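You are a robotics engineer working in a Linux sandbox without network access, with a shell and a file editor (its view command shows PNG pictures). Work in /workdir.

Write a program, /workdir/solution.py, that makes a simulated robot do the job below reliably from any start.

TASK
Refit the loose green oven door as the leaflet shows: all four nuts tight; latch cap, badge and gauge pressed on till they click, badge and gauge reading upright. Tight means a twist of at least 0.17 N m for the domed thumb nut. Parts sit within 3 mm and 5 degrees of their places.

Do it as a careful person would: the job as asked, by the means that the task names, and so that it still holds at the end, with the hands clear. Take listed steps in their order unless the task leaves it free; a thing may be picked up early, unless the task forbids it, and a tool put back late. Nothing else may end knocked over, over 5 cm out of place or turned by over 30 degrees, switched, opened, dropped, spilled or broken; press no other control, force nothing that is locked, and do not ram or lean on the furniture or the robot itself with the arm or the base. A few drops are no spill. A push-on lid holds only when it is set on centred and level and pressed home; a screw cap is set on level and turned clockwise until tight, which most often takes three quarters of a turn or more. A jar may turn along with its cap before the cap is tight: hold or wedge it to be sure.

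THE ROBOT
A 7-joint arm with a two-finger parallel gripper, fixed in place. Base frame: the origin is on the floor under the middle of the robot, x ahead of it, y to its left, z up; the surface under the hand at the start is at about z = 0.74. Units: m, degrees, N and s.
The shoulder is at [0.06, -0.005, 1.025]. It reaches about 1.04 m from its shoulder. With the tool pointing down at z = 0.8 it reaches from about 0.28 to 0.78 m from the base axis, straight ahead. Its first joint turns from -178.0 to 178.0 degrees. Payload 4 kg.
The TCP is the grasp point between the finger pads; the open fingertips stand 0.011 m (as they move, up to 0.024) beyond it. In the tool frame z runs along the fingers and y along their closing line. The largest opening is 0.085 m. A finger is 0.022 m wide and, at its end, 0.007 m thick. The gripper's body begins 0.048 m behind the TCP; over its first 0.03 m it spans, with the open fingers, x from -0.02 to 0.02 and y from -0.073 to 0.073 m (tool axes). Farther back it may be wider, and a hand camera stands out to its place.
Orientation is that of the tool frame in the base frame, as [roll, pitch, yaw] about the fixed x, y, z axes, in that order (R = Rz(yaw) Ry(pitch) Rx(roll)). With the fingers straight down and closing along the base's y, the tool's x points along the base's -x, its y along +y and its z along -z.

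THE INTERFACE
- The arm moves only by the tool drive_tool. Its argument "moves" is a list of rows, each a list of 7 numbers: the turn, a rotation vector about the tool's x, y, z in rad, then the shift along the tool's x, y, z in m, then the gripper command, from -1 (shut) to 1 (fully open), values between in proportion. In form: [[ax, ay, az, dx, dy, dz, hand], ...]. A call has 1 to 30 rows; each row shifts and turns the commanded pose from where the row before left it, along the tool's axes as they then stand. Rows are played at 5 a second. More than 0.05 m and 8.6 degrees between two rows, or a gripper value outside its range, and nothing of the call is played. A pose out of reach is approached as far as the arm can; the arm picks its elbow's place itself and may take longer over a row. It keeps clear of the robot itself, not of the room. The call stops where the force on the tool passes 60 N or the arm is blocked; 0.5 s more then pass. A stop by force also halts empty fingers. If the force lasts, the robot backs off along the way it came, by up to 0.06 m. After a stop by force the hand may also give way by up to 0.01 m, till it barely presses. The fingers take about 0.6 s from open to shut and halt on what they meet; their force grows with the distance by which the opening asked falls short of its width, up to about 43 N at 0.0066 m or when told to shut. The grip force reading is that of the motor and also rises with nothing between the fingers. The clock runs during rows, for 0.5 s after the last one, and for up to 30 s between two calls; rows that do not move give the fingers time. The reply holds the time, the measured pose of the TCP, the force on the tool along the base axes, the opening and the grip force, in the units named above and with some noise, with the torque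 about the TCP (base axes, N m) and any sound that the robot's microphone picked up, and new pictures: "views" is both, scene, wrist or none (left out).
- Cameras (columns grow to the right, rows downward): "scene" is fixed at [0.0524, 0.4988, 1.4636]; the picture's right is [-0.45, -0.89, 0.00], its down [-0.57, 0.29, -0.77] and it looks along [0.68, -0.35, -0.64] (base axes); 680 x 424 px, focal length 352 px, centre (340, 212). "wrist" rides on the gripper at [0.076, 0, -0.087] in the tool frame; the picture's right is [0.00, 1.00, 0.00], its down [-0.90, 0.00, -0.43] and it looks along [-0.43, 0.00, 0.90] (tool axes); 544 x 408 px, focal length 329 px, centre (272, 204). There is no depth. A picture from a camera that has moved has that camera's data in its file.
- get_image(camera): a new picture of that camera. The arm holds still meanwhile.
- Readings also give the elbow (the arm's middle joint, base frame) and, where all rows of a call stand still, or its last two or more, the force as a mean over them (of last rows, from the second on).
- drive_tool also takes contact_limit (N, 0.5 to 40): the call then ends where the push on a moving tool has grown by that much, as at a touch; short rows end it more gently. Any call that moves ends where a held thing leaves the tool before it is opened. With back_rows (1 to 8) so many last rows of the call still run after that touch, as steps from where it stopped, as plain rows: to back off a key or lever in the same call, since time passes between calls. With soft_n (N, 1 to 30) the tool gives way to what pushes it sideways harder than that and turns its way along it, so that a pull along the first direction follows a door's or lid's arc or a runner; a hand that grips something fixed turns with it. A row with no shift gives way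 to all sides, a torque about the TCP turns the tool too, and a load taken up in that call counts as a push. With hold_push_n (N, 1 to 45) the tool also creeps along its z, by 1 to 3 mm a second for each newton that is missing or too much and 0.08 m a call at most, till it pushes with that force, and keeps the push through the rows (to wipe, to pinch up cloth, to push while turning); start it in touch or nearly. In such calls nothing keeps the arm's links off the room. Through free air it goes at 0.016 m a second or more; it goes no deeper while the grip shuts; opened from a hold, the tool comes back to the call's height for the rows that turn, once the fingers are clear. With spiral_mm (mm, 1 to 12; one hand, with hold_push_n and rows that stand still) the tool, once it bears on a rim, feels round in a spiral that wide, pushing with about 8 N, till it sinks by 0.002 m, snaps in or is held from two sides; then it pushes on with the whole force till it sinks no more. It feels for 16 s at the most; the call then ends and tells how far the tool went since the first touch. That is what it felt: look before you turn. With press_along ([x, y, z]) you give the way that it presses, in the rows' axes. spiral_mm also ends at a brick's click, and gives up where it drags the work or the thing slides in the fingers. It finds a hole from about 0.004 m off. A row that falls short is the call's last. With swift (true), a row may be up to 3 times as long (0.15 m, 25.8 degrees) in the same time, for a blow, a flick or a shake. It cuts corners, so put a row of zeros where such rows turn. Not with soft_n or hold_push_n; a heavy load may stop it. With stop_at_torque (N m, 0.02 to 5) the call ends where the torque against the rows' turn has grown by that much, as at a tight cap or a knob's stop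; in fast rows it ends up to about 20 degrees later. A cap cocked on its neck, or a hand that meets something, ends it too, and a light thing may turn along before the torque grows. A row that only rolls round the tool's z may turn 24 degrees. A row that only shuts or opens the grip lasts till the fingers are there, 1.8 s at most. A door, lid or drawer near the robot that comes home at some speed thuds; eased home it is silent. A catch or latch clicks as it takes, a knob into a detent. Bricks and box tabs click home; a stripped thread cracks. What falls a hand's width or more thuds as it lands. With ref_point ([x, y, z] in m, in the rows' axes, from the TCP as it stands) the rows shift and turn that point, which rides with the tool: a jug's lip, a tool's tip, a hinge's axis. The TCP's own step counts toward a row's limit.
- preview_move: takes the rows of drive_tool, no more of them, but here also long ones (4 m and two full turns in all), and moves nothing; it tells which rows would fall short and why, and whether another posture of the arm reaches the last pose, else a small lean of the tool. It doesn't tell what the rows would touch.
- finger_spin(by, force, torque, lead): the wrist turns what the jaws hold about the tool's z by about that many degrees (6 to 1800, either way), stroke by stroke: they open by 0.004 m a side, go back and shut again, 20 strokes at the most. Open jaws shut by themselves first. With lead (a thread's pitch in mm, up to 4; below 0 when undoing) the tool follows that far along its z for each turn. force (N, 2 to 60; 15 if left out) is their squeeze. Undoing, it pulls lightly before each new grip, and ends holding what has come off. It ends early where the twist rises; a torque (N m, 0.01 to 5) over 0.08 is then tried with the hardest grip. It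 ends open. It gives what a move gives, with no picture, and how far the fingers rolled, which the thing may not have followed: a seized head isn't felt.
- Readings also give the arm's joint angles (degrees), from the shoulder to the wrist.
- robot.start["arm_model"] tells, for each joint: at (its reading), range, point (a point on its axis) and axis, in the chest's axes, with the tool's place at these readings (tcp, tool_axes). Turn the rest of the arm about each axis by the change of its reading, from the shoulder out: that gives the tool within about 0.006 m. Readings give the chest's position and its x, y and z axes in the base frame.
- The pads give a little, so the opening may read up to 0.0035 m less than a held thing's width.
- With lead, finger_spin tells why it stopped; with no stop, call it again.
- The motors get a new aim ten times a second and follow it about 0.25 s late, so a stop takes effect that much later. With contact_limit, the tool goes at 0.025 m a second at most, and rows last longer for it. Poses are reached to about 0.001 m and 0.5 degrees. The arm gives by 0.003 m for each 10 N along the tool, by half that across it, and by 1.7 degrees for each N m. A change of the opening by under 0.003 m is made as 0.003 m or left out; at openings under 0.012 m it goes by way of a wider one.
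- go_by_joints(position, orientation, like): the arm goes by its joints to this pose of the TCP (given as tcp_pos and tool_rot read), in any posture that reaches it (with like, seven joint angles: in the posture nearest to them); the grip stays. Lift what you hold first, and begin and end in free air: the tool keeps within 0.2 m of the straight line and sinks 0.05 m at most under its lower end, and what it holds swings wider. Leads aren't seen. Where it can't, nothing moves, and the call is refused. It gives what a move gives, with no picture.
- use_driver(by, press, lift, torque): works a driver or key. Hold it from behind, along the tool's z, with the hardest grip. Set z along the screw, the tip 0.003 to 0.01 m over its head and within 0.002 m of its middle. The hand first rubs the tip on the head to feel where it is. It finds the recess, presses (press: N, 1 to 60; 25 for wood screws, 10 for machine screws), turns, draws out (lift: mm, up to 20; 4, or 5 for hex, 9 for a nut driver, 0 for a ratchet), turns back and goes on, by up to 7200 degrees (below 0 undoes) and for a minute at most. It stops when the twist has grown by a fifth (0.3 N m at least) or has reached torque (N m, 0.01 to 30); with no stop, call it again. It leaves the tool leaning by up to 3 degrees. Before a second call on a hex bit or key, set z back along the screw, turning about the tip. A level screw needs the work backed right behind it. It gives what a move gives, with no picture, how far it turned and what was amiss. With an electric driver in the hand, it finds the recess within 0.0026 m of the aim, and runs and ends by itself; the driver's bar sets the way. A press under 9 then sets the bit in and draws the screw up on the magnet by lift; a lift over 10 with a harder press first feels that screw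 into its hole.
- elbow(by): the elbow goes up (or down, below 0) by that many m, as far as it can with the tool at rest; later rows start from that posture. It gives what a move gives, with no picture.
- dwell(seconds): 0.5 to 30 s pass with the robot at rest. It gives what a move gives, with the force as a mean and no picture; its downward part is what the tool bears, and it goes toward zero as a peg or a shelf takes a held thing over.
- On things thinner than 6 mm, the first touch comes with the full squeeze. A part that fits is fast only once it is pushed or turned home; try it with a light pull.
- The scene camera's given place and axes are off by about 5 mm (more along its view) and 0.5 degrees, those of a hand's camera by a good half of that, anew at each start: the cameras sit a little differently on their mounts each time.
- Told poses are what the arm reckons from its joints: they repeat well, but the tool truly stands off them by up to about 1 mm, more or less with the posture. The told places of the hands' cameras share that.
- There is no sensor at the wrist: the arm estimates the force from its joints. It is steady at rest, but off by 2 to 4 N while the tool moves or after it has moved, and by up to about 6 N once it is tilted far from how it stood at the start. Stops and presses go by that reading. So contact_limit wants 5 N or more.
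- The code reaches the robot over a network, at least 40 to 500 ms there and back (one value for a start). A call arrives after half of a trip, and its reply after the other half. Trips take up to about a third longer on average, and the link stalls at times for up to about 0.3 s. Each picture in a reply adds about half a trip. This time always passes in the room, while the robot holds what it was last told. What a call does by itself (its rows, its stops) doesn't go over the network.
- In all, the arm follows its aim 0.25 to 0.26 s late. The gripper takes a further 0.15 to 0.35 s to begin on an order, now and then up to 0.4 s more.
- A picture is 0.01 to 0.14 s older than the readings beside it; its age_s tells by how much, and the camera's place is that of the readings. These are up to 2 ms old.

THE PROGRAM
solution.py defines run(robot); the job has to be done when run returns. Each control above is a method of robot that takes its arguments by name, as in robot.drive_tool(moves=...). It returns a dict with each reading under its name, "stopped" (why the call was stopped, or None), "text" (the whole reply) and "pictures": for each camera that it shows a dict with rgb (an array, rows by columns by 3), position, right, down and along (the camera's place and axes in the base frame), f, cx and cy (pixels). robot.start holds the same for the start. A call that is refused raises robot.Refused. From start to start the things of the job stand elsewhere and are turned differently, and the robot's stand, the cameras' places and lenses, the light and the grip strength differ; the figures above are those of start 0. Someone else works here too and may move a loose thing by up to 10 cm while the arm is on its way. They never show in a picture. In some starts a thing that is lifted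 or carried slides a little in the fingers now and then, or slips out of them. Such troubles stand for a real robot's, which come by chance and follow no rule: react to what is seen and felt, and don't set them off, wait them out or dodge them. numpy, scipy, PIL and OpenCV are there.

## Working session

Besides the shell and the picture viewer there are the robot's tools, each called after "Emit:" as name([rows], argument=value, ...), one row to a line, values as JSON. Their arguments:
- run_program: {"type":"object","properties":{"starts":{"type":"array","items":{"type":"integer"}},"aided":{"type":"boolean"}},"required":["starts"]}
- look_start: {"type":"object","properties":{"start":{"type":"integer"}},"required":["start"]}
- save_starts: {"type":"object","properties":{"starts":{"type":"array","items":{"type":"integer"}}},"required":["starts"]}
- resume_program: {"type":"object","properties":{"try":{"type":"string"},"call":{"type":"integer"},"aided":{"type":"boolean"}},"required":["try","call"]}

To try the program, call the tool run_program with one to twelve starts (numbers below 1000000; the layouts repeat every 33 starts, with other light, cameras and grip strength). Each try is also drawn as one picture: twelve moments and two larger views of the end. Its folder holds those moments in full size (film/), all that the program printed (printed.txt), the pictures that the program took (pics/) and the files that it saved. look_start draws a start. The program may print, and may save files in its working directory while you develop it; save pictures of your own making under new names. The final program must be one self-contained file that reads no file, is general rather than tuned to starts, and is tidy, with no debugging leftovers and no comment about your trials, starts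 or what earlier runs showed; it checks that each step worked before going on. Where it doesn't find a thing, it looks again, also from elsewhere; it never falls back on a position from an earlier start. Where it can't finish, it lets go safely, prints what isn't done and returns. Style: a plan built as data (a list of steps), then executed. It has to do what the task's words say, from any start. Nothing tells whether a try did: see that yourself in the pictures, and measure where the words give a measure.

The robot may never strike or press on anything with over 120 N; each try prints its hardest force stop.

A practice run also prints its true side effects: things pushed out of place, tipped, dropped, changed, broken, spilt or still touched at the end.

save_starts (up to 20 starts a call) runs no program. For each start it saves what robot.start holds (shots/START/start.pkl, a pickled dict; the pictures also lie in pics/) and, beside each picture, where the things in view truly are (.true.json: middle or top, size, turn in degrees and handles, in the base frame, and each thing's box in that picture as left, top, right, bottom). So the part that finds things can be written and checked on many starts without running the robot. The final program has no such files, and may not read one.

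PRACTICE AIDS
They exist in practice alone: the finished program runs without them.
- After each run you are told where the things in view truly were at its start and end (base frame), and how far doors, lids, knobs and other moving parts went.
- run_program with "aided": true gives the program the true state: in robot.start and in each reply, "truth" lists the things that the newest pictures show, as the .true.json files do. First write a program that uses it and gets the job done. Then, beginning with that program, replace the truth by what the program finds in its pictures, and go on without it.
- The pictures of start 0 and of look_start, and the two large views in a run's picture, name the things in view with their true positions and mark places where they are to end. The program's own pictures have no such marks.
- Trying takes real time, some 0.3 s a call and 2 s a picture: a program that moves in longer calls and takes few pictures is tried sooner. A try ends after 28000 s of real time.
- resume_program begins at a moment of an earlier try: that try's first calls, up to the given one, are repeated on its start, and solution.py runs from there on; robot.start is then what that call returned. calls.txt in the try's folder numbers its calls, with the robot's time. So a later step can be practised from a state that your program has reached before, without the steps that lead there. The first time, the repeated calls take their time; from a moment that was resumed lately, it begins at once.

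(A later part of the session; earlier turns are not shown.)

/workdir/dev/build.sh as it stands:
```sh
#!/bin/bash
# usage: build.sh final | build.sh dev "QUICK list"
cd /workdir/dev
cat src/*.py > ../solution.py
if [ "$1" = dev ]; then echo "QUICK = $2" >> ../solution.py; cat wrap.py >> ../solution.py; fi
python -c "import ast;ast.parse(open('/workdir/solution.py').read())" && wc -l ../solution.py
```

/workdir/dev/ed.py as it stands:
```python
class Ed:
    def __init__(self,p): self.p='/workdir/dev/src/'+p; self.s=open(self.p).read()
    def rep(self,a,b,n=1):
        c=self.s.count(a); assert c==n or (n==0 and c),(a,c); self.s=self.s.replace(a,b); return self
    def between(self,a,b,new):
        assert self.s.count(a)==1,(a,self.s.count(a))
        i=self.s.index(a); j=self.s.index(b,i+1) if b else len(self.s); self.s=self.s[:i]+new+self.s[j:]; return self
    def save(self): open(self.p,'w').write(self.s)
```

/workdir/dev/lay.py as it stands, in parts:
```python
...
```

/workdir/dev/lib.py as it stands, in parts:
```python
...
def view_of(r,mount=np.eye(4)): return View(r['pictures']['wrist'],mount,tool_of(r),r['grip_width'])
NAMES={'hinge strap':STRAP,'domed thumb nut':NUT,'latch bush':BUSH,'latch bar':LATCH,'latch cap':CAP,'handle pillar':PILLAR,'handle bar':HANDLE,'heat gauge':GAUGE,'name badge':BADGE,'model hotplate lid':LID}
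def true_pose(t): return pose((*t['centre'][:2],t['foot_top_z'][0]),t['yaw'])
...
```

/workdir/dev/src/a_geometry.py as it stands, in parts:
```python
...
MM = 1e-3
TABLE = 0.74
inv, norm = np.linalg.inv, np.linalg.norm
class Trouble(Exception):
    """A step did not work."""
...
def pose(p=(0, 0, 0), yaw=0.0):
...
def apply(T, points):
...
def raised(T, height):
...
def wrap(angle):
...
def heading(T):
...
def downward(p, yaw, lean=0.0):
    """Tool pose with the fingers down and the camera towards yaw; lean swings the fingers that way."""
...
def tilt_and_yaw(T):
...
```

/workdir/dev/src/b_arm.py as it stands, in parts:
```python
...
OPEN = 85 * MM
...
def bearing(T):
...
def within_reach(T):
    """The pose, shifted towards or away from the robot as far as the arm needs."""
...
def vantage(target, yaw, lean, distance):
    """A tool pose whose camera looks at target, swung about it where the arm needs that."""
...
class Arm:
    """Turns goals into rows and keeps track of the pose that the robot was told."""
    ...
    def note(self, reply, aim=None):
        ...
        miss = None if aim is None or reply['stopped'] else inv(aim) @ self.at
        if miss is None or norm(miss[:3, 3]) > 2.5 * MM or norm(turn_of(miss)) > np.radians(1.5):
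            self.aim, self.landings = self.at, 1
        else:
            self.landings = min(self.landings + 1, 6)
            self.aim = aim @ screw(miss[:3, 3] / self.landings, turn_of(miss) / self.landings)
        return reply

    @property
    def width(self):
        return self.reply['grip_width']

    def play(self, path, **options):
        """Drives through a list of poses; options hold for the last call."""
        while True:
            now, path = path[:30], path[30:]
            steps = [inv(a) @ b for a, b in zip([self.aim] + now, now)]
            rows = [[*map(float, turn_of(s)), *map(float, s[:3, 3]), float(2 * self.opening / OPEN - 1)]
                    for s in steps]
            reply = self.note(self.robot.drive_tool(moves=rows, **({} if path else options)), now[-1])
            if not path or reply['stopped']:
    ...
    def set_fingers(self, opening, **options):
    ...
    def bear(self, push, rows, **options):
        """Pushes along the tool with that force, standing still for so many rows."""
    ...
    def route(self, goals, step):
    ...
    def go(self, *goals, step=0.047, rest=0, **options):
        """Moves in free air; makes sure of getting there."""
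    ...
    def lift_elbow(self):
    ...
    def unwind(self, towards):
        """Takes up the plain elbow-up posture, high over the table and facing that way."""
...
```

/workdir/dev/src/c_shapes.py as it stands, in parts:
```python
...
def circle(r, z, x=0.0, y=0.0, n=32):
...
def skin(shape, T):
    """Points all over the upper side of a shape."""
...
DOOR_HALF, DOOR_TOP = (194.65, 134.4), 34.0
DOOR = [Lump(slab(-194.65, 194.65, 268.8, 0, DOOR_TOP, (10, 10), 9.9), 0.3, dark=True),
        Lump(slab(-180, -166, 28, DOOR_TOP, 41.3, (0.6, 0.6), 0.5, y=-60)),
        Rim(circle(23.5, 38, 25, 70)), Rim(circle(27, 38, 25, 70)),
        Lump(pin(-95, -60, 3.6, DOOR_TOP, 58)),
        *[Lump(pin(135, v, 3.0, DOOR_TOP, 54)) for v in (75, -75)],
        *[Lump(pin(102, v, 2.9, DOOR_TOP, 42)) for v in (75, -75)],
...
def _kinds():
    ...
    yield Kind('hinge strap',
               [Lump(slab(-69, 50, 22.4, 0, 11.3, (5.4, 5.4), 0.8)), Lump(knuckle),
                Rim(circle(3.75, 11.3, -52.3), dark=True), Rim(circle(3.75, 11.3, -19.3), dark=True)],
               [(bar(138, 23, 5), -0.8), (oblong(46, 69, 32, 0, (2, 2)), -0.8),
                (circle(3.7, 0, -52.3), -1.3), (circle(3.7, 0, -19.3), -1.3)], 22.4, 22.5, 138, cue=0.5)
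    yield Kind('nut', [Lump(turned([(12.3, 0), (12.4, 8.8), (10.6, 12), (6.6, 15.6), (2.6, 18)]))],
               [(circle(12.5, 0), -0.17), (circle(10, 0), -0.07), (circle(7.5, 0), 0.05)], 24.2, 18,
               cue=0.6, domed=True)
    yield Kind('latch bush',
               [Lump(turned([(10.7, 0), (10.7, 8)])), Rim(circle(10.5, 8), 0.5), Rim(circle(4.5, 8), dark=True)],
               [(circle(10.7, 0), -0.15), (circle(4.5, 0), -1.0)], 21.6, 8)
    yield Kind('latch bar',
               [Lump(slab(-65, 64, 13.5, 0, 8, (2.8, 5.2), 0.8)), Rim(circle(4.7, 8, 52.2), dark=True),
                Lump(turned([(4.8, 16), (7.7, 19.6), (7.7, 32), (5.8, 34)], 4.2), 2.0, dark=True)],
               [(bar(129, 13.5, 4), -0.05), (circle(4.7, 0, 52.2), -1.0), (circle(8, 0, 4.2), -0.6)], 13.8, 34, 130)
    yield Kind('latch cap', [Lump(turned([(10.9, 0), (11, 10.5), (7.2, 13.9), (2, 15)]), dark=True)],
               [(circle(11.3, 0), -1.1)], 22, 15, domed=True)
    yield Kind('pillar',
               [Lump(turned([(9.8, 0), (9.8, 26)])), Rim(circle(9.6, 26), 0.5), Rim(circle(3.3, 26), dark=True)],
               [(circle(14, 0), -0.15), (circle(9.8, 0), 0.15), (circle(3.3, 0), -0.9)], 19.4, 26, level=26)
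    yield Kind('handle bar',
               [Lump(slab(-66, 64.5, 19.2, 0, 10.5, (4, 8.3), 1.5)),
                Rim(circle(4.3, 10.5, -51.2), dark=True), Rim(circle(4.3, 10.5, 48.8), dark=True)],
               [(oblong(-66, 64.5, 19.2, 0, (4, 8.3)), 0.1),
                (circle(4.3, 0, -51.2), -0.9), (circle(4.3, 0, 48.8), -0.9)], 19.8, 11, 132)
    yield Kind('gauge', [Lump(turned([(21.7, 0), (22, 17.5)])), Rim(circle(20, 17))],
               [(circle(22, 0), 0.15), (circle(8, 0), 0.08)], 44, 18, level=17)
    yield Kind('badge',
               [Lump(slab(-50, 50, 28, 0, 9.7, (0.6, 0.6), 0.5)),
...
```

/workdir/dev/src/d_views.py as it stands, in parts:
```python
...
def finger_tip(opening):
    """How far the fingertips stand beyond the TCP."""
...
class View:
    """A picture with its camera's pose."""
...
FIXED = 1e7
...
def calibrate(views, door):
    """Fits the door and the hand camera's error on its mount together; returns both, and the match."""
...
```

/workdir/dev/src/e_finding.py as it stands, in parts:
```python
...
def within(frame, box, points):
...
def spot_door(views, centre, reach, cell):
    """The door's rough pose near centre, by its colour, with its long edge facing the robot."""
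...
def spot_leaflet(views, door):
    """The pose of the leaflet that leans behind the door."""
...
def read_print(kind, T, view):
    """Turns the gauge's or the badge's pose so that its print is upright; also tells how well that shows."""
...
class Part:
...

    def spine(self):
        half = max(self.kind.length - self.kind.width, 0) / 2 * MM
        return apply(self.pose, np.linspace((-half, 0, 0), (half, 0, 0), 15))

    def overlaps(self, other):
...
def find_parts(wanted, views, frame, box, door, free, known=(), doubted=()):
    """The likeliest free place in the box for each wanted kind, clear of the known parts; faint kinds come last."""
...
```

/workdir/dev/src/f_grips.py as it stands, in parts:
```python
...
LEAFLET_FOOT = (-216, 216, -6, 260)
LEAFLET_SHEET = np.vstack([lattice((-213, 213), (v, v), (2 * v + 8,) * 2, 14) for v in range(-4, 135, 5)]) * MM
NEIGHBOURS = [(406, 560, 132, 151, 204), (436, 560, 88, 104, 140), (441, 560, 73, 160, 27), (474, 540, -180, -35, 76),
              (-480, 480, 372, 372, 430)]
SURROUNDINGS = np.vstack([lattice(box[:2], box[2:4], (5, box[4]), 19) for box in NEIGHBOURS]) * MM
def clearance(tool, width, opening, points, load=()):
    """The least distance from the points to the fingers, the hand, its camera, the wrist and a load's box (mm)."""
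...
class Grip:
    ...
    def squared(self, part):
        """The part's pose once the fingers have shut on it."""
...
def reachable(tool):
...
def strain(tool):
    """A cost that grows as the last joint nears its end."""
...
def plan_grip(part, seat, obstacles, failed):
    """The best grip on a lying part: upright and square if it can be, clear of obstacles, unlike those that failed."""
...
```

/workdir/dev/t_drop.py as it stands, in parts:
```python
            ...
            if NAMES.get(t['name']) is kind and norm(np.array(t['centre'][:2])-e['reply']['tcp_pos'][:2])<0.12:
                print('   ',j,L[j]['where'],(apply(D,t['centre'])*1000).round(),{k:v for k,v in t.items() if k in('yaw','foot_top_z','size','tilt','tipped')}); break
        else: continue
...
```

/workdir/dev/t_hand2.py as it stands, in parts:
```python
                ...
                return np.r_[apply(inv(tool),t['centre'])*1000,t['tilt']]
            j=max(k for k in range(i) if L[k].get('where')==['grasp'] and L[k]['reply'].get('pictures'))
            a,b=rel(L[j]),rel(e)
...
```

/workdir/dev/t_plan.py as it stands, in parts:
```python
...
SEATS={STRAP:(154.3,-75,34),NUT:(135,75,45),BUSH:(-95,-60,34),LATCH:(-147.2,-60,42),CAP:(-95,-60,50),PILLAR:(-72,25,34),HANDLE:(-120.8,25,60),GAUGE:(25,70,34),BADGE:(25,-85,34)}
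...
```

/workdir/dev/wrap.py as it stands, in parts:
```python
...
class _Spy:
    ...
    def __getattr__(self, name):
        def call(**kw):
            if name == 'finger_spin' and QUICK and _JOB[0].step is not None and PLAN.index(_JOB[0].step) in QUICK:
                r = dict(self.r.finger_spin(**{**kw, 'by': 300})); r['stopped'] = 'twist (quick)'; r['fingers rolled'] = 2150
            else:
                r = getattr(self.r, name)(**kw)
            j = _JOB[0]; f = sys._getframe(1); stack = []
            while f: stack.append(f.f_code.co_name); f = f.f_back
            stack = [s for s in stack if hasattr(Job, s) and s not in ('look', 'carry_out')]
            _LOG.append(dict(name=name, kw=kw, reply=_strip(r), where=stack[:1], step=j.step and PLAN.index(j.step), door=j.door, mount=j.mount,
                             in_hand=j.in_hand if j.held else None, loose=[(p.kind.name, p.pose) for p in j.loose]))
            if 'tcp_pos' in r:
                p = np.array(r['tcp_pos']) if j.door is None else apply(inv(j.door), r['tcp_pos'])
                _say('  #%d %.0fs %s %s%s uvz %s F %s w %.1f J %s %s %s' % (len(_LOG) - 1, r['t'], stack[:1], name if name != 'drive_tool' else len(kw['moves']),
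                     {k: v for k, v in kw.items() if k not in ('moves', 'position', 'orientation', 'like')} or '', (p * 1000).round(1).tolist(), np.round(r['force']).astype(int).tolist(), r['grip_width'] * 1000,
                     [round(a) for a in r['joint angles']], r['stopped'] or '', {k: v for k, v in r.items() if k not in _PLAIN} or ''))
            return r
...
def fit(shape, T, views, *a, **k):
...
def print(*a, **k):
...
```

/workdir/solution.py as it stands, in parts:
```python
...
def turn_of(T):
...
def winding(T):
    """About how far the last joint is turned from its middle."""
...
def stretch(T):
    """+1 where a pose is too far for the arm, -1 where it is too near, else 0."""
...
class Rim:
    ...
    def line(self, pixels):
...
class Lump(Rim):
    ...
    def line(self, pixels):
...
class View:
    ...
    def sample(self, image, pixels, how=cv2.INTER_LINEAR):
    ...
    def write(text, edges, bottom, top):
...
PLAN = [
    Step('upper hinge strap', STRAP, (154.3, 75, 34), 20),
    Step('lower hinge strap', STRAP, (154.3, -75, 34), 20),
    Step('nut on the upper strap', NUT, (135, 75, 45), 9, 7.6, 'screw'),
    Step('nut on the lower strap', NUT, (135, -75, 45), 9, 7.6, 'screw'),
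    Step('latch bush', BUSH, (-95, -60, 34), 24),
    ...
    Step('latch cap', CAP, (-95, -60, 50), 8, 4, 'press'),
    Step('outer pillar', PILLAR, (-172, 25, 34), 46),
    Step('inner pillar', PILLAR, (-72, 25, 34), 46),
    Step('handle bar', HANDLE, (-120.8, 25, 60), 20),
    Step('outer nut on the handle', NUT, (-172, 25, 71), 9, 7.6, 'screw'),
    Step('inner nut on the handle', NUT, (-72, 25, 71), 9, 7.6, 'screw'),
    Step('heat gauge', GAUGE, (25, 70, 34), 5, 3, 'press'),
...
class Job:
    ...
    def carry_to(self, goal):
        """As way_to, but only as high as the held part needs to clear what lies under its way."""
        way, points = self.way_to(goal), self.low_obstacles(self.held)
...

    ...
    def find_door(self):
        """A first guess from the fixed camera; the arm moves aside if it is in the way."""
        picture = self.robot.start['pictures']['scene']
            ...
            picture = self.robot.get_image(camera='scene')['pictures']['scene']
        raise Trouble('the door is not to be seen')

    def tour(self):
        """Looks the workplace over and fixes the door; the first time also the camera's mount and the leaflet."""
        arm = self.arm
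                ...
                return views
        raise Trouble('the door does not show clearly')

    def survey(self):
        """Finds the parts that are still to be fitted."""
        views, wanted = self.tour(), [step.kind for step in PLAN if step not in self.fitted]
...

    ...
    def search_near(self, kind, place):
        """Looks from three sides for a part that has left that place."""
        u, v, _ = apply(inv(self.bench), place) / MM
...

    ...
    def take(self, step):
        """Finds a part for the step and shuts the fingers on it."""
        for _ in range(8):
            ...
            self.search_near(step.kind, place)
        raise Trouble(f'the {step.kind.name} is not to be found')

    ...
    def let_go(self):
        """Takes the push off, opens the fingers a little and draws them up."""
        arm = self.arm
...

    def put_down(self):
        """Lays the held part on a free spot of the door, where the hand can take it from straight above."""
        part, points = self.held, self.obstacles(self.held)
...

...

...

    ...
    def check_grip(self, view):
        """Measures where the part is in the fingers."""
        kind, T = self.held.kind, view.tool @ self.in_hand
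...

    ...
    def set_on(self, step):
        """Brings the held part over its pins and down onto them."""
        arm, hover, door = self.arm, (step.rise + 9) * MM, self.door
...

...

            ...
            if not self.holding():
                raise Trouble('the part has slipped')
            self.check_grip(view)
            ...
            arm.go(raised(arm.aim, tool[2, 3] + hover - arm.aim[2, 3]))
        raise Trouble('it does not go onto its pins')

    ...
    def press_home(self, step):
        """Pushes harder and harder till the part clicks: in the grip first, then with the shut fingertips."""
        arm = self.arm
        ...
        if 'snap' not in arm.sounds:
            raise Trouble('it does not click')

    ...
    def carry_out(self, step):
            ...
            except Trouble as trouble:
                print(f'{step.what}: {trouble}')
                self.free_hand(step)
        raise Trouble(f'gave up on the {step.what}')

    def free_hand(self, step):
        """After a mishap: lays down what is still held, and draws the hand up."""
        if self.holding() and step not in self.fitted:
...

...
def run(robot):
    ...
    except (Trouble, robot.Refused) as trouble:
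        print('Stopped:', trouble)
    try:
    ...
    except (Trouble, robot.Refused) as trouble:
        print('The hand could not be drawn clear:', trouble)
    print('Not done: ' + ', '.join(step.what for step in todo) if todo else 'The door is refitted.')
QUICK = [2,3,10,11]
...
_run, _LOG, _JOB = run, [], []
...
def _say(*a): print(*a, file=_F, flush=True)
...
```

```bash
cd /workdir/dev; cat > src/g_job.py <<'E'
# ---------------------------------------------------------------- the plan

@dataclass(eq=False)
class Step:
    what: str
    kind: Kind
    seat: tuple                 # of the part's underside, in mm along, up and over the door
    rise: float                 # mm over its seat at which the part meets its pins
    rest: float                 # mm over its seat under which it is on them
    finish: str = 'set'         # 'set', 'screw' or 'press'


PLAN = [
    Step('upper hinge strap', STRAP, (154.3, 75, 34), 20, 4.5),
    Step('lower hinge strap', STRAP, (154.3, -75, 34), 20, 4.5),
    Step('nut on the upper strap', NUT, (135, 75, 45), 9, 7.5, 'screw'),
    Step('nut on the lower strap', NUT, (135, -75, 45), 9, 7.5, 'screw'),
    Step('latch bush', BUSH, (-95, -60, 34), 24, 5),
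    Step('latch bar', LATCH, (-147.2, -60, 42), 16, 5),
    Step('latch cap', CAP, (-95, -60, 50), 8, 4, 'press'),
    Step('outer pillar', PILLAR, (-172, 25, 34), 46, 5),
    Step('inner pillar', PILLAR, (-72, 25, 34), 46, 5),
    Step('handle bar', HANDLE, (-120.8, 25, 60), 20, 5),
    Step('outer nut on the handle', NUT, (-172, 25, 71), 9, 7.5, 'screw'),
    Step('inner nut on the handle', NUT, (-72, 25, 71), 9, 7.5, 'screw'),
    Step('heat gauge', GAUGE, (25, 70, 34), 5, 3, 'press'),
    Step('name badge', BADGE, (25, -85, 34), 5.5, 3.5, 'press')]

# Where the hand's camera looks (mm along and up the door), how it is turned and leant, and from how far.
TOUR = [(0, -90, 0, 18, 400), (-300, 170, 45, 18, 340), (-320, 30, 80, 18, 350), (-270, -110, 110, 18, 340),
        (-100, -40, 110, 15, 240), (-60, -110, 40, 15, 250), (70, 20, -30, 15, 240), (100, -100, -110, 15, 240),
        (270, -110, -110, 18, 340), (320, 30, -80, 18, 350), (300, 170, -45, 18, 340)]
WORKPLACE = (-480, 480, -235, 350)
TIGHT = 0.25                    # N m
THREAD = 1200                   # degrees that a nut takes at the least before it can be tight
ATTEMPTS = 5
GIVE = 0.3 * MM                 # of the arm along the tool, for each newton
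CLOSE = [(14, 7), (8, 4), (5, 2.2), (4, 1.4), (3, 1.0)]
SHOWS = 0.27                    # the match from which a part counts as seen


# ---------------------------------------------------------------- the job

class Job:
    def __init__(self, robot):
        self.robot, self.arm = robot, Arm(robot)
        self.mount, self.twists = np.eye(4), itertools.cycle((1.0, 0.88, 0.76))
        self.door = self.bench = self.leaflet = None        # the bench is where the door lay at first
        self.loose, self.doubted, self.fitted, self.bad_grips = [], [], [], []
        self.held = self.grip = self.in_hand = self.lost_at = None
        self.screwed = {step: 0.0 for step in PLAN}

    # ---- what is where

    def seat_of(self, step, door=None):
        return (self.door if door is None else door) @ pose(np.array(step.seat) * MM)

    def parts(self):
        return self.loose + [Part(step.kind, self.seat_of(step)) for step in self.fitted]

    def low_obstacles(self, but):
        return np.vstack([skin(DOOR, self.door),
                          *[skin(part.kind.shape, part.pose) for part in self.parts() if part is not but]])

    def tall_obstacles(self):
        if self.leaflet is None:
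            return np.zeros((0, 3))
        return np.vstack([apply(self.leaflet, LEAFLET_SHEET), apply(self.bench, SURROUNDINGS)])

    def obstacles(self, but):
        return np.vstack([self.low_obstacles(but), self.tall_obstacles()])

    def blockers(self, T, reach=0.12):
        """The shapes and poses of the other parts near that pose."""
        return [(part.kind.shape, part.pose) for part in self.parts()
                if part is not self.held and MM < norm(part.pose[:3, 3] - T[:3, 3]) < reach]

    def over_door(self, points):
        return within(self.door, np.repeat(DOOR_HALF, 2) * (-1, 1, -1, 1), points)

    def over_table(self, points):
        return ~np.any([self.over_door(points), within(self.leaflet, LEAFLET_FOOT, points),
                        *[within(self.bench, np.add(box[:4], (-8, 8, -8, 8)), points) for box in NEIGHBOURS]], axis=0)

    # ---- getting about

    def way_to(self, goal, level=TABLE + 0.135):
        """Poses that lead to goal, with the TCP no lower than level between its ends, clear of what stands tall."""
        arm, tall, load, best = self.arm, self.tall_obstacles(), [], (-np.inf, None)
        if self.held:
            points = skin(self.held.kind.shape, self.in_hand) / MM
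            load = [(points[:, 0].min(), points[:, 0].max(), abs(points[:, 1]).max(), -10, points[:, 2].max() + 12)]

        def room(poses):
            return min(clearance(T, arm.opening, max(arm.opening, arm.width), tall, load) for T in poses)

        enough = min(room([arm.aim, goal]) - 2, 25)
        for up, front in itertools.product((0, 0.05, 0.1), (0.4, 0.1, 0.02)):
            ends = [raised(T, max(level + up - T[2, 3], 0)) for T in (arm.aim, goal)]
            drawn = [pose(-self.bench[:3, 1] * max(apply(inv(self.bench), T[:3, 3])[1] - front, 0)) @ T for T in ends]
            way = [within_reach(T) for T in (ends[0], *drawn, ends[1])] + [goal]
            best = max(best, (room(arm.route(way, 0.025)), way), key=lambda option: option[0])
            if best[0] >= enough:
                break
        return best[1]

    def carry_to(self, goal):
        """As way_to, but only as high as the held part needs to clear what lies under its way."""
        points, level = self.low_obstacles(self.held), TABLE
        hang = max(T[2, 3] - apply(T @ self.in_hand, piece.points)[:, 2].min()
                   for T in (self.arm.aim, goal) for piece in self.held.kind.shape)
        for _ in range(3):
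            way = self.way_to(goal, level + 14 * MM + hang)
            track = np.vstack([np.linspace(a[:2, 3], b[:2, 3], 25) for a, b in zip([self.arm.aim] + way, way)])
            under = cKDTree(track).query(points[:, :2])[0] < (0.7 * self.held.kind.length + 45) * MM
            level = points[under, 2].max(initial=level)
        return way

    def view(self):
        return View(self.arm.reply['pictures']['wrist'], self.mount, self.arm.at, self.arm.width)

    def look(self, *goals):
        self.arm.go(*goals, rest=1, views='wrist')
        return self.view()

    # ---- finding the door and the parts

    def find_door(self):
        """A first guess from the fixed camera; the arm moves aside if it is in the way."""
        picture = self.robot.start['pictures']['scene']
        for aside in (50, -50, 0):
            self.bench, match = spot_door([View(picture)], (0.35, 0.05), 850, 8)
            if match > 0.55:
                self.arm.unwind(bearing(downward(self.bench[:3, 3], 0)))
                return
            self.arm.unwind(aside)
            picture = self.robot.get_image(camera='scene')['pictures']['scene']
        raise Trouble('the door is not to be seen')

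    def tour(self):
        """Looks the workplace over and fixes the door; the first time also the camera's mount and the leaflet."""
        arm = self.arm
        for _ in range(3):
            arm.opening, views, twist = arm.opening if self.held else OPEN, [], next(self.twists)
            for u, v, yaw, lean, distance in TOUR:
                target = apply(self.bench, (u * MM, v * MM, 0.02))
                goal = vantage(target, heading(self.bench) + 90 + yaw * twist, lean, distance * MM)
                views.append(self.look(*([goal] if views else self.way_to(goal, TABLE + 0.2))))
            door, mount, match = calibrate(views, spot_door(views, self.bench[:3, 3], 400, 4)[0])
            if match > 0.25:
                if self.door is None:
                    self.bench, self.mount, self.leaflet = door, mount, spot_leaflet(views, door)
                self.door = door
                return views
        raise Trouble('the door does not show clearly')

    def survey(self):
        """Finds the parts that are still to be fitted."""
        views, wanted = self.tour(), [step.kind for step in PLAN if step not in self.fitted]
        self.loose = [part for part in self.loose if part.on_door]
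        for part in self.loose:
            wanted.remove(part.kind)
        self.loose += find_parts([*wanted, LID, LID], views, self.bench, WORKPLACE, self.door, self.over_table,
                                 self.loose, self.doubted)

    def search_near(self, kind, place):
        """Looks from three sides for a part that has left that place."""
        u, v, _ = apply(inv(self.bench), place) / MM
        target = apply(self.bench, np.array([np.clip(u, -400, 340), np.clip(v, -170, 190), 10]) * MM)
        facing = bearing(downward(target, 0))
        self.arm.opening = OPEN
        views = [self.look(*self.way_to(vantage(target, facing + yaw, 14, 0.33), TABLE + 0.2)) for yaw in (-60, 0, 60)]
        box = tuple(np.clip(np.round([u - 190, u + 190, v - 190, v + 190]),
                            np.repeat(WORKPLACE[::2], 2), np.repeat(WORKPLACE[1::2], 2)))
        found = find_parts([kind], views, self.bench, box, self.door, self.over_table, self.loose, self.doubted)
        self.loose += [part for part in found if part.score > (0.7 if kind is NUT else 0.9)]

    def recognise(self, part, view):
        """Corrects a lying part's pose by a close view; tells whether it shows there."""
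        kind, blockers = part.kind, [(DOOR[:1], self.door), *self.blockers(part.pose)]
        starts = [part.pose @ pose(yaw=yaw) for yaw in ((0, 180) if kind is HANDLE else (0,))]
        if kind is NUT:
            starts += [part.pose @ pose(shift) for shift in circle(5 * MM, 0, n=5)]
        T, match = max((fit(kind.shape, T, [view], CLOSE, blockers=blockers) for T in starts), key=lambda one: one[1])
        if kind in (GAUGE, BADGE):
            T, _ = read_print(kind, T, view)
        doubts = sum(other.kind is kind and part.overlaps(other) for other in self.doubted)
        part.pose = T
        return match > SHOWS * (0.65 if kind is NUT else 1) * 0.8 ** min(doubts, 2)

    # ---- taking a part and putting it down

    def take(self, step):
        """Finds a part for the step and shuts the fingers on it."""
        for _ in range(8):
            if self.lost_at is not None:
                place, self.lost_at = self.lost_at, None
                self.search_near(step.kind, place)
            self.arm.lift_elbow()
            parts = [part for part in self.loose if part.kind is step.kind]
            if not parts:
                self.survey()
                continue
            part = max(parts, key=lambda part: (part.on_door, part.score))
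            grip = self.line_up(part, step)
            if grip and self.grasp(part, grip):
                return
            self.doubted.append(part)
            self.lose(part, part.pose[:3, 3])
        raise Trouble(f'the {step.kind.name} is not to be found')

    def lose(self, part, place):
        self.loose.remove(part)
        self.lost_at = place

    def line_up(self, part, step):
        """Chooses a grip and brings the hand over it, with two close looks; None where the part is not there."""
        def plan():
            return plan_grip(part, self.seat_of(step), self.obstacles(part), self.bad_grips)

        grip, self.arm.opening = plan(), OPEN
        if grip and part.kind.domed and part.on_door:
            self.arm.go(*self.way_to(raised(grip.tool, 0.04)))
            return grip
        if not grip or not self.recognise(part, self.look(*self.way_to(within_reach(raised(grip.tool, 0.1))))):
            return None
        grip, before = plan(), part.pose
        if not grip or not self.recognise(part, self.look(*self.way_to(raised(grip.tool, 0.04), grip.tool[2, 3] + 0.1))):
            return None
        turn = wrap(2 * heading(part.pose @ inv(before))) / 2 * (not grip.hold.round)
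        grip.tool = pose(part.pose[:3, 3], turn) @ pose(-before[:3, 3]) @ grip.tool
        return grip if norm(part.pose[:3, 3] - before[:3, 3]) < 8 * MM else None

    def grasp(self, part, grip):
        """Goes down round the part and shuts the fingers; tells whether they have it."""
        arm = self.arm
        self.bad_grips.append(grip.tool)
        arm.opening = grip.opening
        arm.go(raised(grip.tool, 0.04), rest=3)
        arm.play(arm.route([grip.tool], 6 * MM) + [grip.tool], contact_limit=10)
        if arm.at[2, 3] - grip.tool[2, 3] > 2.5 * MM:
            arm.go(raised(arm.aim, 0.04))
            return False
        self.shut_on(part, grip)
        if grip.swing and self.holding():
            arm.set_fingers(grip.opening)
            arm.go(grip.tool @ pose(yaw=grip.swing), rest=1)
            self.shut_on(part, grip)
        if not self.holding():
            self.let_go()
            return False
        self.bad_grips.pop()
        return True

    def shut_on(self, part, grip):
        grip.tool = self.arm.at
        part.pose = grip.squared(part)
        self.arm.set_fingers(0)
        self.held, self.grip, self.in_hand = part, grip, inv(self.arm.at) @ part.pose

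    def holding(self):
        return self.held is not None and abs(self.arm.width / MM - self.grip.hold.width) < 2.2

    def ease_off(self):
        arm, push = self.arm, self.arm.reply['force'][2] - 3
        if push > 2:
            arm.note(arm.play([raised(arm.aim, push * GIVE)] * 6))

    def let_go(self):
        """Takes the push off, opens the fingers a little and draws them up."""
        arm = self.arm
        self.ease_off()
        arm.set_fingers(min(arm.width + 13 * MM, OPEN))
        self.held = None
        arm.go(within_reach(raised(arm.aim, 0.04)), step=0.02, rest=1)

    def put_down(self):
        """Lays the held part on a free spot of the door, where the hand can take it from straight above."""
        part, points = self.held, self.obstacles(self.held)
        points = points[points[:, 2] > TABLE + (DOOR_TOP + 3) * MM]

        def cost(spot):
            tool = spot @ inv(self.in_hand)
            beside = cKDTree(Part(part.kind, spot).spine()[:, :2]).query(points[points[:, 2] < TABLE + 0.1, :2])[0].min()
            room = min(clearance(tool, self.arm.width, self.arm.width + 13 * MM, points),
                       beside / MM - part.kind.width / 2 - 12)
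            return strain(tool) + 1000 * (not reachable(tool)) + max(22 - room, 0) + 15 * max(4 - room, 0)

        spot = min((self.door @ pose((u * MM, v * MM, DOOR_TOP * MM), yaw)
                    for u in (30, 60, 0) for v in (-18, -35) for yaw in range(0, 360, 20)), key=cost)
        tool = spot @ inv(self.in_hand)
        self.arm.go(*self.carry_to(raised(tool, 12 * MM)))
        self.arm.note(self.arm.play(self.arm.route([raised(tool, -1.5 * MM)], 3 * MM), contact_limit=6))
        part.pose = pose((*(self.arm.at @ self.in_hand)[:2, 3], spot[2, 3]), heading(self.arm.at @ self.in_hand))
        self.let_go()

    # ---- fitting a part

    def check_grip(self, view):
        """Measures where the part is in the fingers."""
        kind, T = self.held.kind, view.tool @ self.in_hand
        square = pose(yaw=0 if kind.length else tilt_and_yaw(view.tool)[1] - heading(T))
        fits = [fit(kind.shape, T @ square @ pose((slide * MM, 0, 0)), [view], CLOSE[1:],
                    np.array([2, 200, 2000, FIXED, FIXED, 1])) for slide in (0, -5, 5, -10, 10)]
        found, match = max(fits, key=lambda one: one[1] - 5 * norm(one[0][:3, 3] - T[:3, 3]))
        if match > SHOWS:
            T = found @ inv(square)
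        if kind is GAUGE:
            T, _ = read_print(kind, T, view)
        self.in_hand = inv(view.tool) @ T

    def sight_door(self, view):
        """The door's pose as the arm reckons it in this posture; None if it is not where it was."""
        blockers = self.blockers(view.tool, 0.3) + [(self.held.kind.shape, view.tool @ self.in_hand)]
        door, match = fit(DOOR, self.door, [view], CLOSE[2:], np.array([25, 25, FIXED, FIXED, FIXED, 8]), blockers)
        return door if match > 0.17 else None

    def seated_tool(self, step, door):
        """The upright tool pose that has the held part on its seat."""
        seat = self.seat_of(step, door)
        yaw = tilt_and_yaw(seat @ inv(self.in_hand))[1] if step.kind.turns_matter else bearing(downward(seat[:3, 3], 0))
        tool = downward((0, 0, 0), yaw)
        return pose(seat[:3, 3] - (tool @ self.in_hand)[:3, 3]) @ tool

    def set_on(self, step):
        """Brings the held part over its pins and down onto them."""
        arm, hover, door, toured = self.arm, (step.rise + 9) * MM, self.door, False

        def gap():
            return (arm.at[2, 3] - tool[2, 3]) / MM

        for _ in range(3):
            view = self.look(*self.carry_to(raised(self.seated_tool(step, door), hover)))
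            if not self.holding():
                raise Trouble('the part has slipped')
            if not step.kind.domed:
                self.check_grip(view)
            door = self.sight_door(view)
            if door is None and not toured:
                self.tour()
                door, toured = self.door, True
                continue
            door = self.door if door is None else door
            tool = self.seated_tool(step, door)
            arm.go(raised(tool, hover - 4 * MM), rest=1)
            arm.sounds.clear()
            arm.note(arm.play(arm.route([raised(tool, -2 * MM)], 3 * MM), contact_limit=6))
            if gap() > 1.5:
                arm.bear(10, 4)
            if gap() > step.rest:
                arm.bear(10, 3, spiral_mm=4)
            aside = norm(arm.at[:2, 3] - tool[:2, 3]) / MM
            if self.holding() and gap() < step.rest and aside < 6:
                self.loose.remove(self.held)
                self.fitted.append(step)
                if step.kind is NUT and aside > 2:
                    self.let_go()
                return
            self.ease_off()
            arm.go(raised(arm.aim, hover - gap() * MM))
            if step.kind.domed:
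                break
        raise Trouble('it does not go onto its pins')

    def screw_down(self, step):
        """Turns the nut until, at the end of its thread, the twist tells that it is tight."""
        arm, middle = self.arm, apply(self.seat_of(step), (0, 0, 7 * MM + finger_tip(NUT.width * MM)))
        if not self.held:
            tool = downward(middle, bearing(downward(middle, 0)))
            arm.opening = (NUT.width + 14) * MM
            arm.go(*self.way_to(raised(tool, 0.03), tool[2, 3] + 0.04), rest=3)
            arm.note(arm.play(arm.route([tool], 5 * MM), contact_limit=8))
        self.held = None
        for _ in range(4):
            reply = arm.note(self.robot.finger_spin(by=1800, force=15, torque=TIGHT, lead=1.0))
            arm.opening, stopped = arm.width, reply['stopped'] or ''
            self.screwed[step] += abs(reply.get('fingers rolled', 0))
            if 'twist' in stopped and self.screwed[step] > THREAD:
                return
            if arm.width < (NUT.width - 5) * MM:
                break
        if 'twist' not in stopped:
            self.unfit(step)
        raise Trouble('the nut does not run down and get tight')

    def press_home(self, step):
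        """Pushes harder and harder till the part clicks: in the grip first, then with the shut fingertips."""
        arm = self.arm
        for push in (14, 22, 30):
            if self.held and 'snap' not in arm.sounds:
                arm.bear(push, 5)
        if 'snap' in arm.sounds:
            return
        if self.held:
            self.let_go()
        top = apply(self.seat_of(step), (0, 0, step.kind.height * MM + finger_tip(0)))
        tool = downward(top, tilt_and_yaw(arm.aim)[1])
        arm.go(*self.way_to(raised(tool, 0.015), tool[2, 3] + 0.03))
        arm.set_fingers(0)
        arm.note(arm.play(arm.route([raised(tool, -2 * MM)], 3 * MM), contact_limit=6))
        for push in (30, 38, 45):
            if 'snap' not in arm.sounds:
                arm.bear(push, 6)
        for _ in range(4):
            if 'snap' not in arm.sounds and arm.reply['force'][2] < 53:
                arm.note(arm.play([raised(arm.aim, -3 * GIVE)] * 3))
        if 'snap' not in arm.sounds:
            raise Trouble('it does not click')

    def inspect(self, step):
        """Makes sure that the part shows on its seat, with its print upright."""
        seat, self.arm.opening = self.seat_of(step), OPEN
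        for _ in range(2):
            view = self.look(within_reach(raised(self.arm.aim, 0.04)))
            T, match = fit(step.kind.shape, seat, [view], CLOSE[1:], blockers=self.blockers(seat))
            if step.kind in (GAUGE, BADGE):
                T, _ = read_print(step.kind, T, view)
            off = inv(seat) @ T
            if match > 0.8 * SHOWS and norm(off[:3, 3]) < 3 * MM and abs(heading(off)) < 5:
                return
        if step.finish == 'set':
            self.unfit(step, T)
        raise Trouble('it does not show on its seat')

    def unfit(self, step, T=None):
        """Counts the step's part as loose again."""
        self.fitted.remove(step)
        self.screwed[step] = 0.0
        self.loose.append(Part(step.kind, self.seat_of(step) if T is None else T))

    def carry_out(self, step):
        for _ in range(ATTEMPTS):
            try:
                self.free_hand(step)
                if step not in self.fitted:
                    self.take(step)
                    for _ in range(2):
                        if not self.grip.fits:
                            self.put_down()
                            self.take(step)
                    self.set_on(step)
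                if step.finish == 'screw':
                    self.screw_down(step)
                elif step.finish == 'press':
                    self.press_home(step)
                self.let_go()
                if not step.kind.domed:
                    self.inspect(step)
                return
            except Trouble as trouble:
                print(f'{step.what}: {trouble}')
        raise Trouble(f'gave up on the {step.what}')

    def free_hand(self, step):
        """After a mishap: lays down what is still held, and draws the hand up."""
        if self.held in self.loose:
            if self.holding():
                return self.put_down()
            self.lose(self.held, (self.arm.at @ self.in_hand)[:3, 3])
        if self.held or self.arm.at[2, 3] < TABLE + 0.12:
            self.let_go()

    def withdraw(self):
        self.free_hand(None)
        self.arm.opening = OPEN
        self.arm.go(within_reach(raised(self.arm.aim, max(TABLE + 0.24 - self.arm.aim[2, 3], 0))))


def run(robot):
    job, todo = Job(robot), list(PLAN)
    try:
        job.find_door()
        job.survey()
        while todo:
            job.carry_out(todo[0])
            todo.pop(0)
    except (Trouble, robot.Refused) as trouble:
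        print('Stopped:', trouble)
    try:
        job.withdraw()
    except (Trouble, robot.Refused) as trouble:
        print('The hand could not be drawn clear:', trouble)
    print('Not done: ' + ', '.join(step.what for step in todo) if todo else 'The door is refitted.')
E
python - <<'E'
from ed import Ed
Ed('g_job.py').rep("free_hand(self, step)","free_hand(self)").rep("free_hand(step)","free_hand()").rep("free_hand(None)","free_hand()").save()
Ed('e_finding.py').rep('''    def spine(self):''','''    @property
    def on_door(self):
        return self.pose[2, 3] > TABLE + 10 * MM

    def spine(self):''').save()
E
cat t_plan.py
```

```text
from lib import *
from lay import truth
SEATS={STRAP:(154.3,-75,34),NUT:(135,75,45),BUSH:(-95,-60,34),LATCH:(-147.2,-60,42),CAP:(-95,-60,50),PILLAR:(-72,25,34),HANDLE:(-120.8,25,60),GAUGE:(25,70,34),BADGE:(25,-85,34)}
cases=[]
for d in surveys(): cases.append((int(d.split('start')[1]),things(pickle.load(open(d+'/shots.pkl','rb')))))
for s in range(33):
    if s not in [c[0]%33 for c in cases]: cases.append((s,truth(s)))
for s,TH in cases:
    door=[true_pose(t) for t in TH if t['name']=='loose oven door']
    if not door: print(s,'no door'); continue
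    door=door[0]; L=[true_pose(t)@pose((0,-.0965,0)) for t in TH if t['name']=='leaflet']
    parts=[Part(NAMES[t['name']],true_pose(t)) for t in TH if t['name'] in NAMES]; line='%d(%d):'%(s,len(parts)); t0=time.time()
    for p in parts:
        if p.kind is LID: continue
        obs=np.vstack([skin(DOOR,door),apply(door,SURROUNDINGS)]+[apply(l,LEAFLET_SHEET) for l in L]+[skin(o.kind.shape,o.pose) for o in parts if o is not p])
        try: g=plan_grip(p,door@pose(np.array(SEATS[p.kind])*MM),obs)
        except Trouble as e: line+=' !!'+str(e); continue
        room=clearance(g.tool,g.hold.width*MM,g.opening,obs[obs[:,2]>.743])/MM; tl,yaw=tilt_and_yaw(g.tool)
        lean=np.degrees(np.arcsin(g.tool[2,0])); sk=0 if g.hold.round else wrap(2*(yaw-heading(p.pose)))/2
        if not g.fits or room<6 or abs(winding(g.tool))>130: line+=' [%s x%d l%d s%d w%d r%.0f m%d%s]'%(p.kind.name.split()[-1 if p.kind not in(LATCH,HANDLE) else 0],g.hold.x,round(lean),round(sk),winding(g.tool),room,g.opening/MM-g.hold.width,'' if g.fits else ' stage')
    print(line,'%.1fs'%(time.time()-t0))
```

```bash
cd /workdir/dev; python - <<'E'
s=open('t_plan.py').read()
s=s.replace("""        try: g=plan_grip(p,door@pose(np.array(SEATS[p.kind])*MM),obs)
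        except Trouble as e: line+=' !!'+str(e); continue
""","""        g=plan_grip(p,door@pose(np.array(SEATS[p.kind])*MM),obs,[])
        if g is None: line+=' !!'+p.kind.name; continue
        n+=1; st+=not g.fits
""").replace("obs[obs[:,2]>.743])/MM","obs[obs[:,2]>.743])").replace("cases=[]","cases=[];n=st=0").replace("if not g.fits or room<6 or abs(winding(g.tool))>130:","if room<4 or abs(sk)>15 or abs(winding(g.tool))>130:")
s=s.replace("print(line,'%.1fs'%(time.time()-t0))","if line[-1]!=':' or time.time()-t0>9: print(line,'%.1fs'%(time.time()-t0))")+"print(n,st)\n"
open('t_plan.py','w').write(s)
E
python t_plan.py
cat > exp3.py <<'E'

# ======== drop experiment
import random
def _run(robot):
    job = Job(robot); arm = job.arm
    job.find_door(); job.survey(); rng = random.Random(int(job.door[0, 3] * 1e5))
    free = max(range(-150, 151, 10), key=lambda u: min(norm(p.spine()[:, :2] - apply(job.door, (u * MM, -0.15, 0))[:2], axis=1).min() for p in job.loose))
    yaw = heading(job.door); yaw += 180 * (abs(wrap(yaw - bearing(downward(job.door[:3, 3], 0)))) > 90)
    arm.opening = 28 * MM
    for d in rng.sample([9, 11, 13, 15, 17, 19, 21, 23], 3):
        tool = downward(apply(job.door, (free * MM, (-134.4 - d - 14) * MM, 2 * MM + finger_tip(0.028))), yaw)
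        if stretch(tool): break
        arm.go(*job.way_to(raised(tool, 0.04), tool[2, 3] + 0.05), rest=3)
        r = arm.note(arm.play(arm.route([tool], 3 * MM), contact_limit=5))
        q = apply(inv(job.door), arm.at[:3, 3]) / MM
        _say('PROBE', d, 'gap %.1f tip %.1f w %.1f' % (-134.4 - q[1] - arm.width * 500, q[2] - finger_tip(arm.width) / MM, arm.width / MM), bool(r['stopped']), r['force'])
        arm.go(raised(tool, 0.05))
    order = [2, 2, 2, 2, 2, 2, 7, 7, 6, 6, 5, 5, 4, 0, 0, 9, 12, 13]; rng.shuffle(order)
    for n, k in enumerate(order):
        step = job.step = PLAN[k]
        if not any(p.kind is step.kind for p in job.loose): continue
        _say('==', k, step.what)
        try:
            part = max([p for p in job.loose if p.kind is step.kind], key=lambda p: p.score)
            grip = job.line_up(part, step)
            if not grip or not job.grasp(part, grip):
                _say('!! not taken'); job.loose.remove(part); continue
            if n % 4 == 3 and not any(p.on_door for p in job.loose):
                job.put_down(); grip = job.line_up(part, step)
                if not grip or not job.grasp(part, grip):
                    _say('!! not taken again'); continue
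            goal = raised(job.seated_tool(step, job.door), (step.rise + 9) * MM) if grip.fits else raised(job.door @ pose((0.03, -0.02, 0.046)) @ pose(yaw=heading(inv(job.door) @ part.pose)) @ inv(job.in_hand), 0)
            path = arm.route(job.carry_to(goal), 0.047)[:5]; at = rng.choice([1, 2])
            steps = [inv(a) @ b for a, b in zip([arm.aim] + path, path)]
            arm.note(robot.drive_tool(moves=[[*map(float, turn_of(s)), *map(float, s[:3, 3]), -1.0 if i < at else 0.6] for i, s in enumerate(steps)], views='wrist'))
            place = part.pose[:3, 3]; job.loose.remove(part); job.held = None
            before = len(job.loose); job.search_near(step.kind, place)
            T = [t for t in arm.reply['truth'] if _NAMES.get(t['name']) is step.kind and all(norm(np.array(t['centre'][:2]) - p.pose[:2, 3]) > 0.015 for p in job.loose[:before])]
            t = min(T, key=lambda t: norm(np.array(t['centre']) - place), default=None)
            _say('DROP', step.kind.name.replace(' ', '_'), at, len(_LOG) - 1, t and (t['tilt'], round(t['foot_top_z'][0] * 1000 - 740), round(norm(np.array(t['centre'][:2]) - place[:2]) * 1000)),
                 [(round(p.score, 2), t and round(norm(np.array(t['centre'][:2]) - p.pose[:2, 3]) * 1000)) for p in job.loose[before:]])
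            _LOG[-1]['dropped'] = t
            del job.loose[before:]
            if t: job.loose.append(Part(step.kind if t['tilt'] < 8 else LID, pose((*t['centre'][:2], t['foot_top_z'][0]), t['yaw'])))
        except Trouble as e:
            _say('!!', e); job.held = None; job.let_go()
_NAMES={'hinge strap':STRAP,'domed thumb nut':NUT,'latch bush':BUSH,'latch bar':LATCH,'latch cap':CAP,'handle pillar':PILLAR,'handle bar':HANDLE,'heat gauge':GAUGE,'name badge':BADGE}
E
./build.sh dev "[]"; cat exp3.py >> ../solution.py; python -c "
import ast;ast.parse(open('/workdir/solution.py').read())"
```

```text
1(16): [nut x0 l0 s0 w-17 r4 m20] [nut x0 l0 s0 w1 r3 m20] 3.6s
4(16): [badge x0 l45 s40 w-61 r56 m45 stage] 3.1s
6(16): [strap x-4 l0 s0 w15 r3 m18] [cap x0 l0 s0 w-41 r4 m20] 3.2s
7(16): [strap x-4 l0 s0 w35 r3 m18] [badge x-8 l0 s0 w133 r28 m18] 3.5s
9(16): [handle x-15 l25 s0 w-18 r2 m11 stage] [nut x0 l0 s0 w-17 r3 m20] 3.9s
10(16): [strap x-16 l10 s20 w-64 r18 m27 stage] 3.2s
13(16): [strap x-30 l45 s-20 w8 r16 m27 stage] [badge x0 l35 s30 w-62 r30 m35 stage] 3.9s
15(16): [strap x-4 l0 s0 w46 r3 m18] 3.5s
18(16): [strap x-4 l0 s0 w18 r4 m18] [strap x-4 l30 s20 w-30 r17 m27 stage] 3.0s
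25(16): [nut x0 l0 s0 w-32 r3 m20] 2.8s
32(16): [badge x0 l35 s-40 w60 r60 m45 stage] 2.6s
34(16): [nut x0 l0 s0 w-17 r4 m20] [nut x0 l0 s0 w1 r3 m20] 3.5s
38(16): [badge x28 l30 s-20 w50 r20 m27 stage] 3.1s
3 no door
11 no door
12(15): [strap x-16 l0 s0 w40 r3 m18] [nut x0 l0 s0 w-90 r3 m20] 3.3s
14(14): [handle x0 l0 s0 w-38 r3 m18] 3.5s
19(14): [strap x-4 l0 s0 w18 r3 m18] [nut x0 l0 s0 w-109 r2 m20] 3.3s
23(14): [nut x0 l0 s0 w-116 r3 m20] [cap x0 l0 s0 w-46 r4 m18 stage] 3.2s
24(14): [cap x0 l0 s0 w22 r3 m20] 3.8s
27(15): [nut x0 l0 s0 w-8 r3 m20] 3.1s
28(14): [nut x0 l0 s0 w-33 r4 m20] [badge x0 l0 s0 w39 r3 m11] 3.3s
29(14): [nut x0 l0 s0 w138 r22 m20] 3.4s
30(14): [handle x15 l0 s0 w-20 r2 m6] 3.6s
31(14): [nut x0 l0 s0 w8 r3 m20] [cap x0 l0 s0 w14 r4 m20] [badge x0 l0 s0 w-13 r3 m11] 3.7s
445 93
1402 ../solution.py
```

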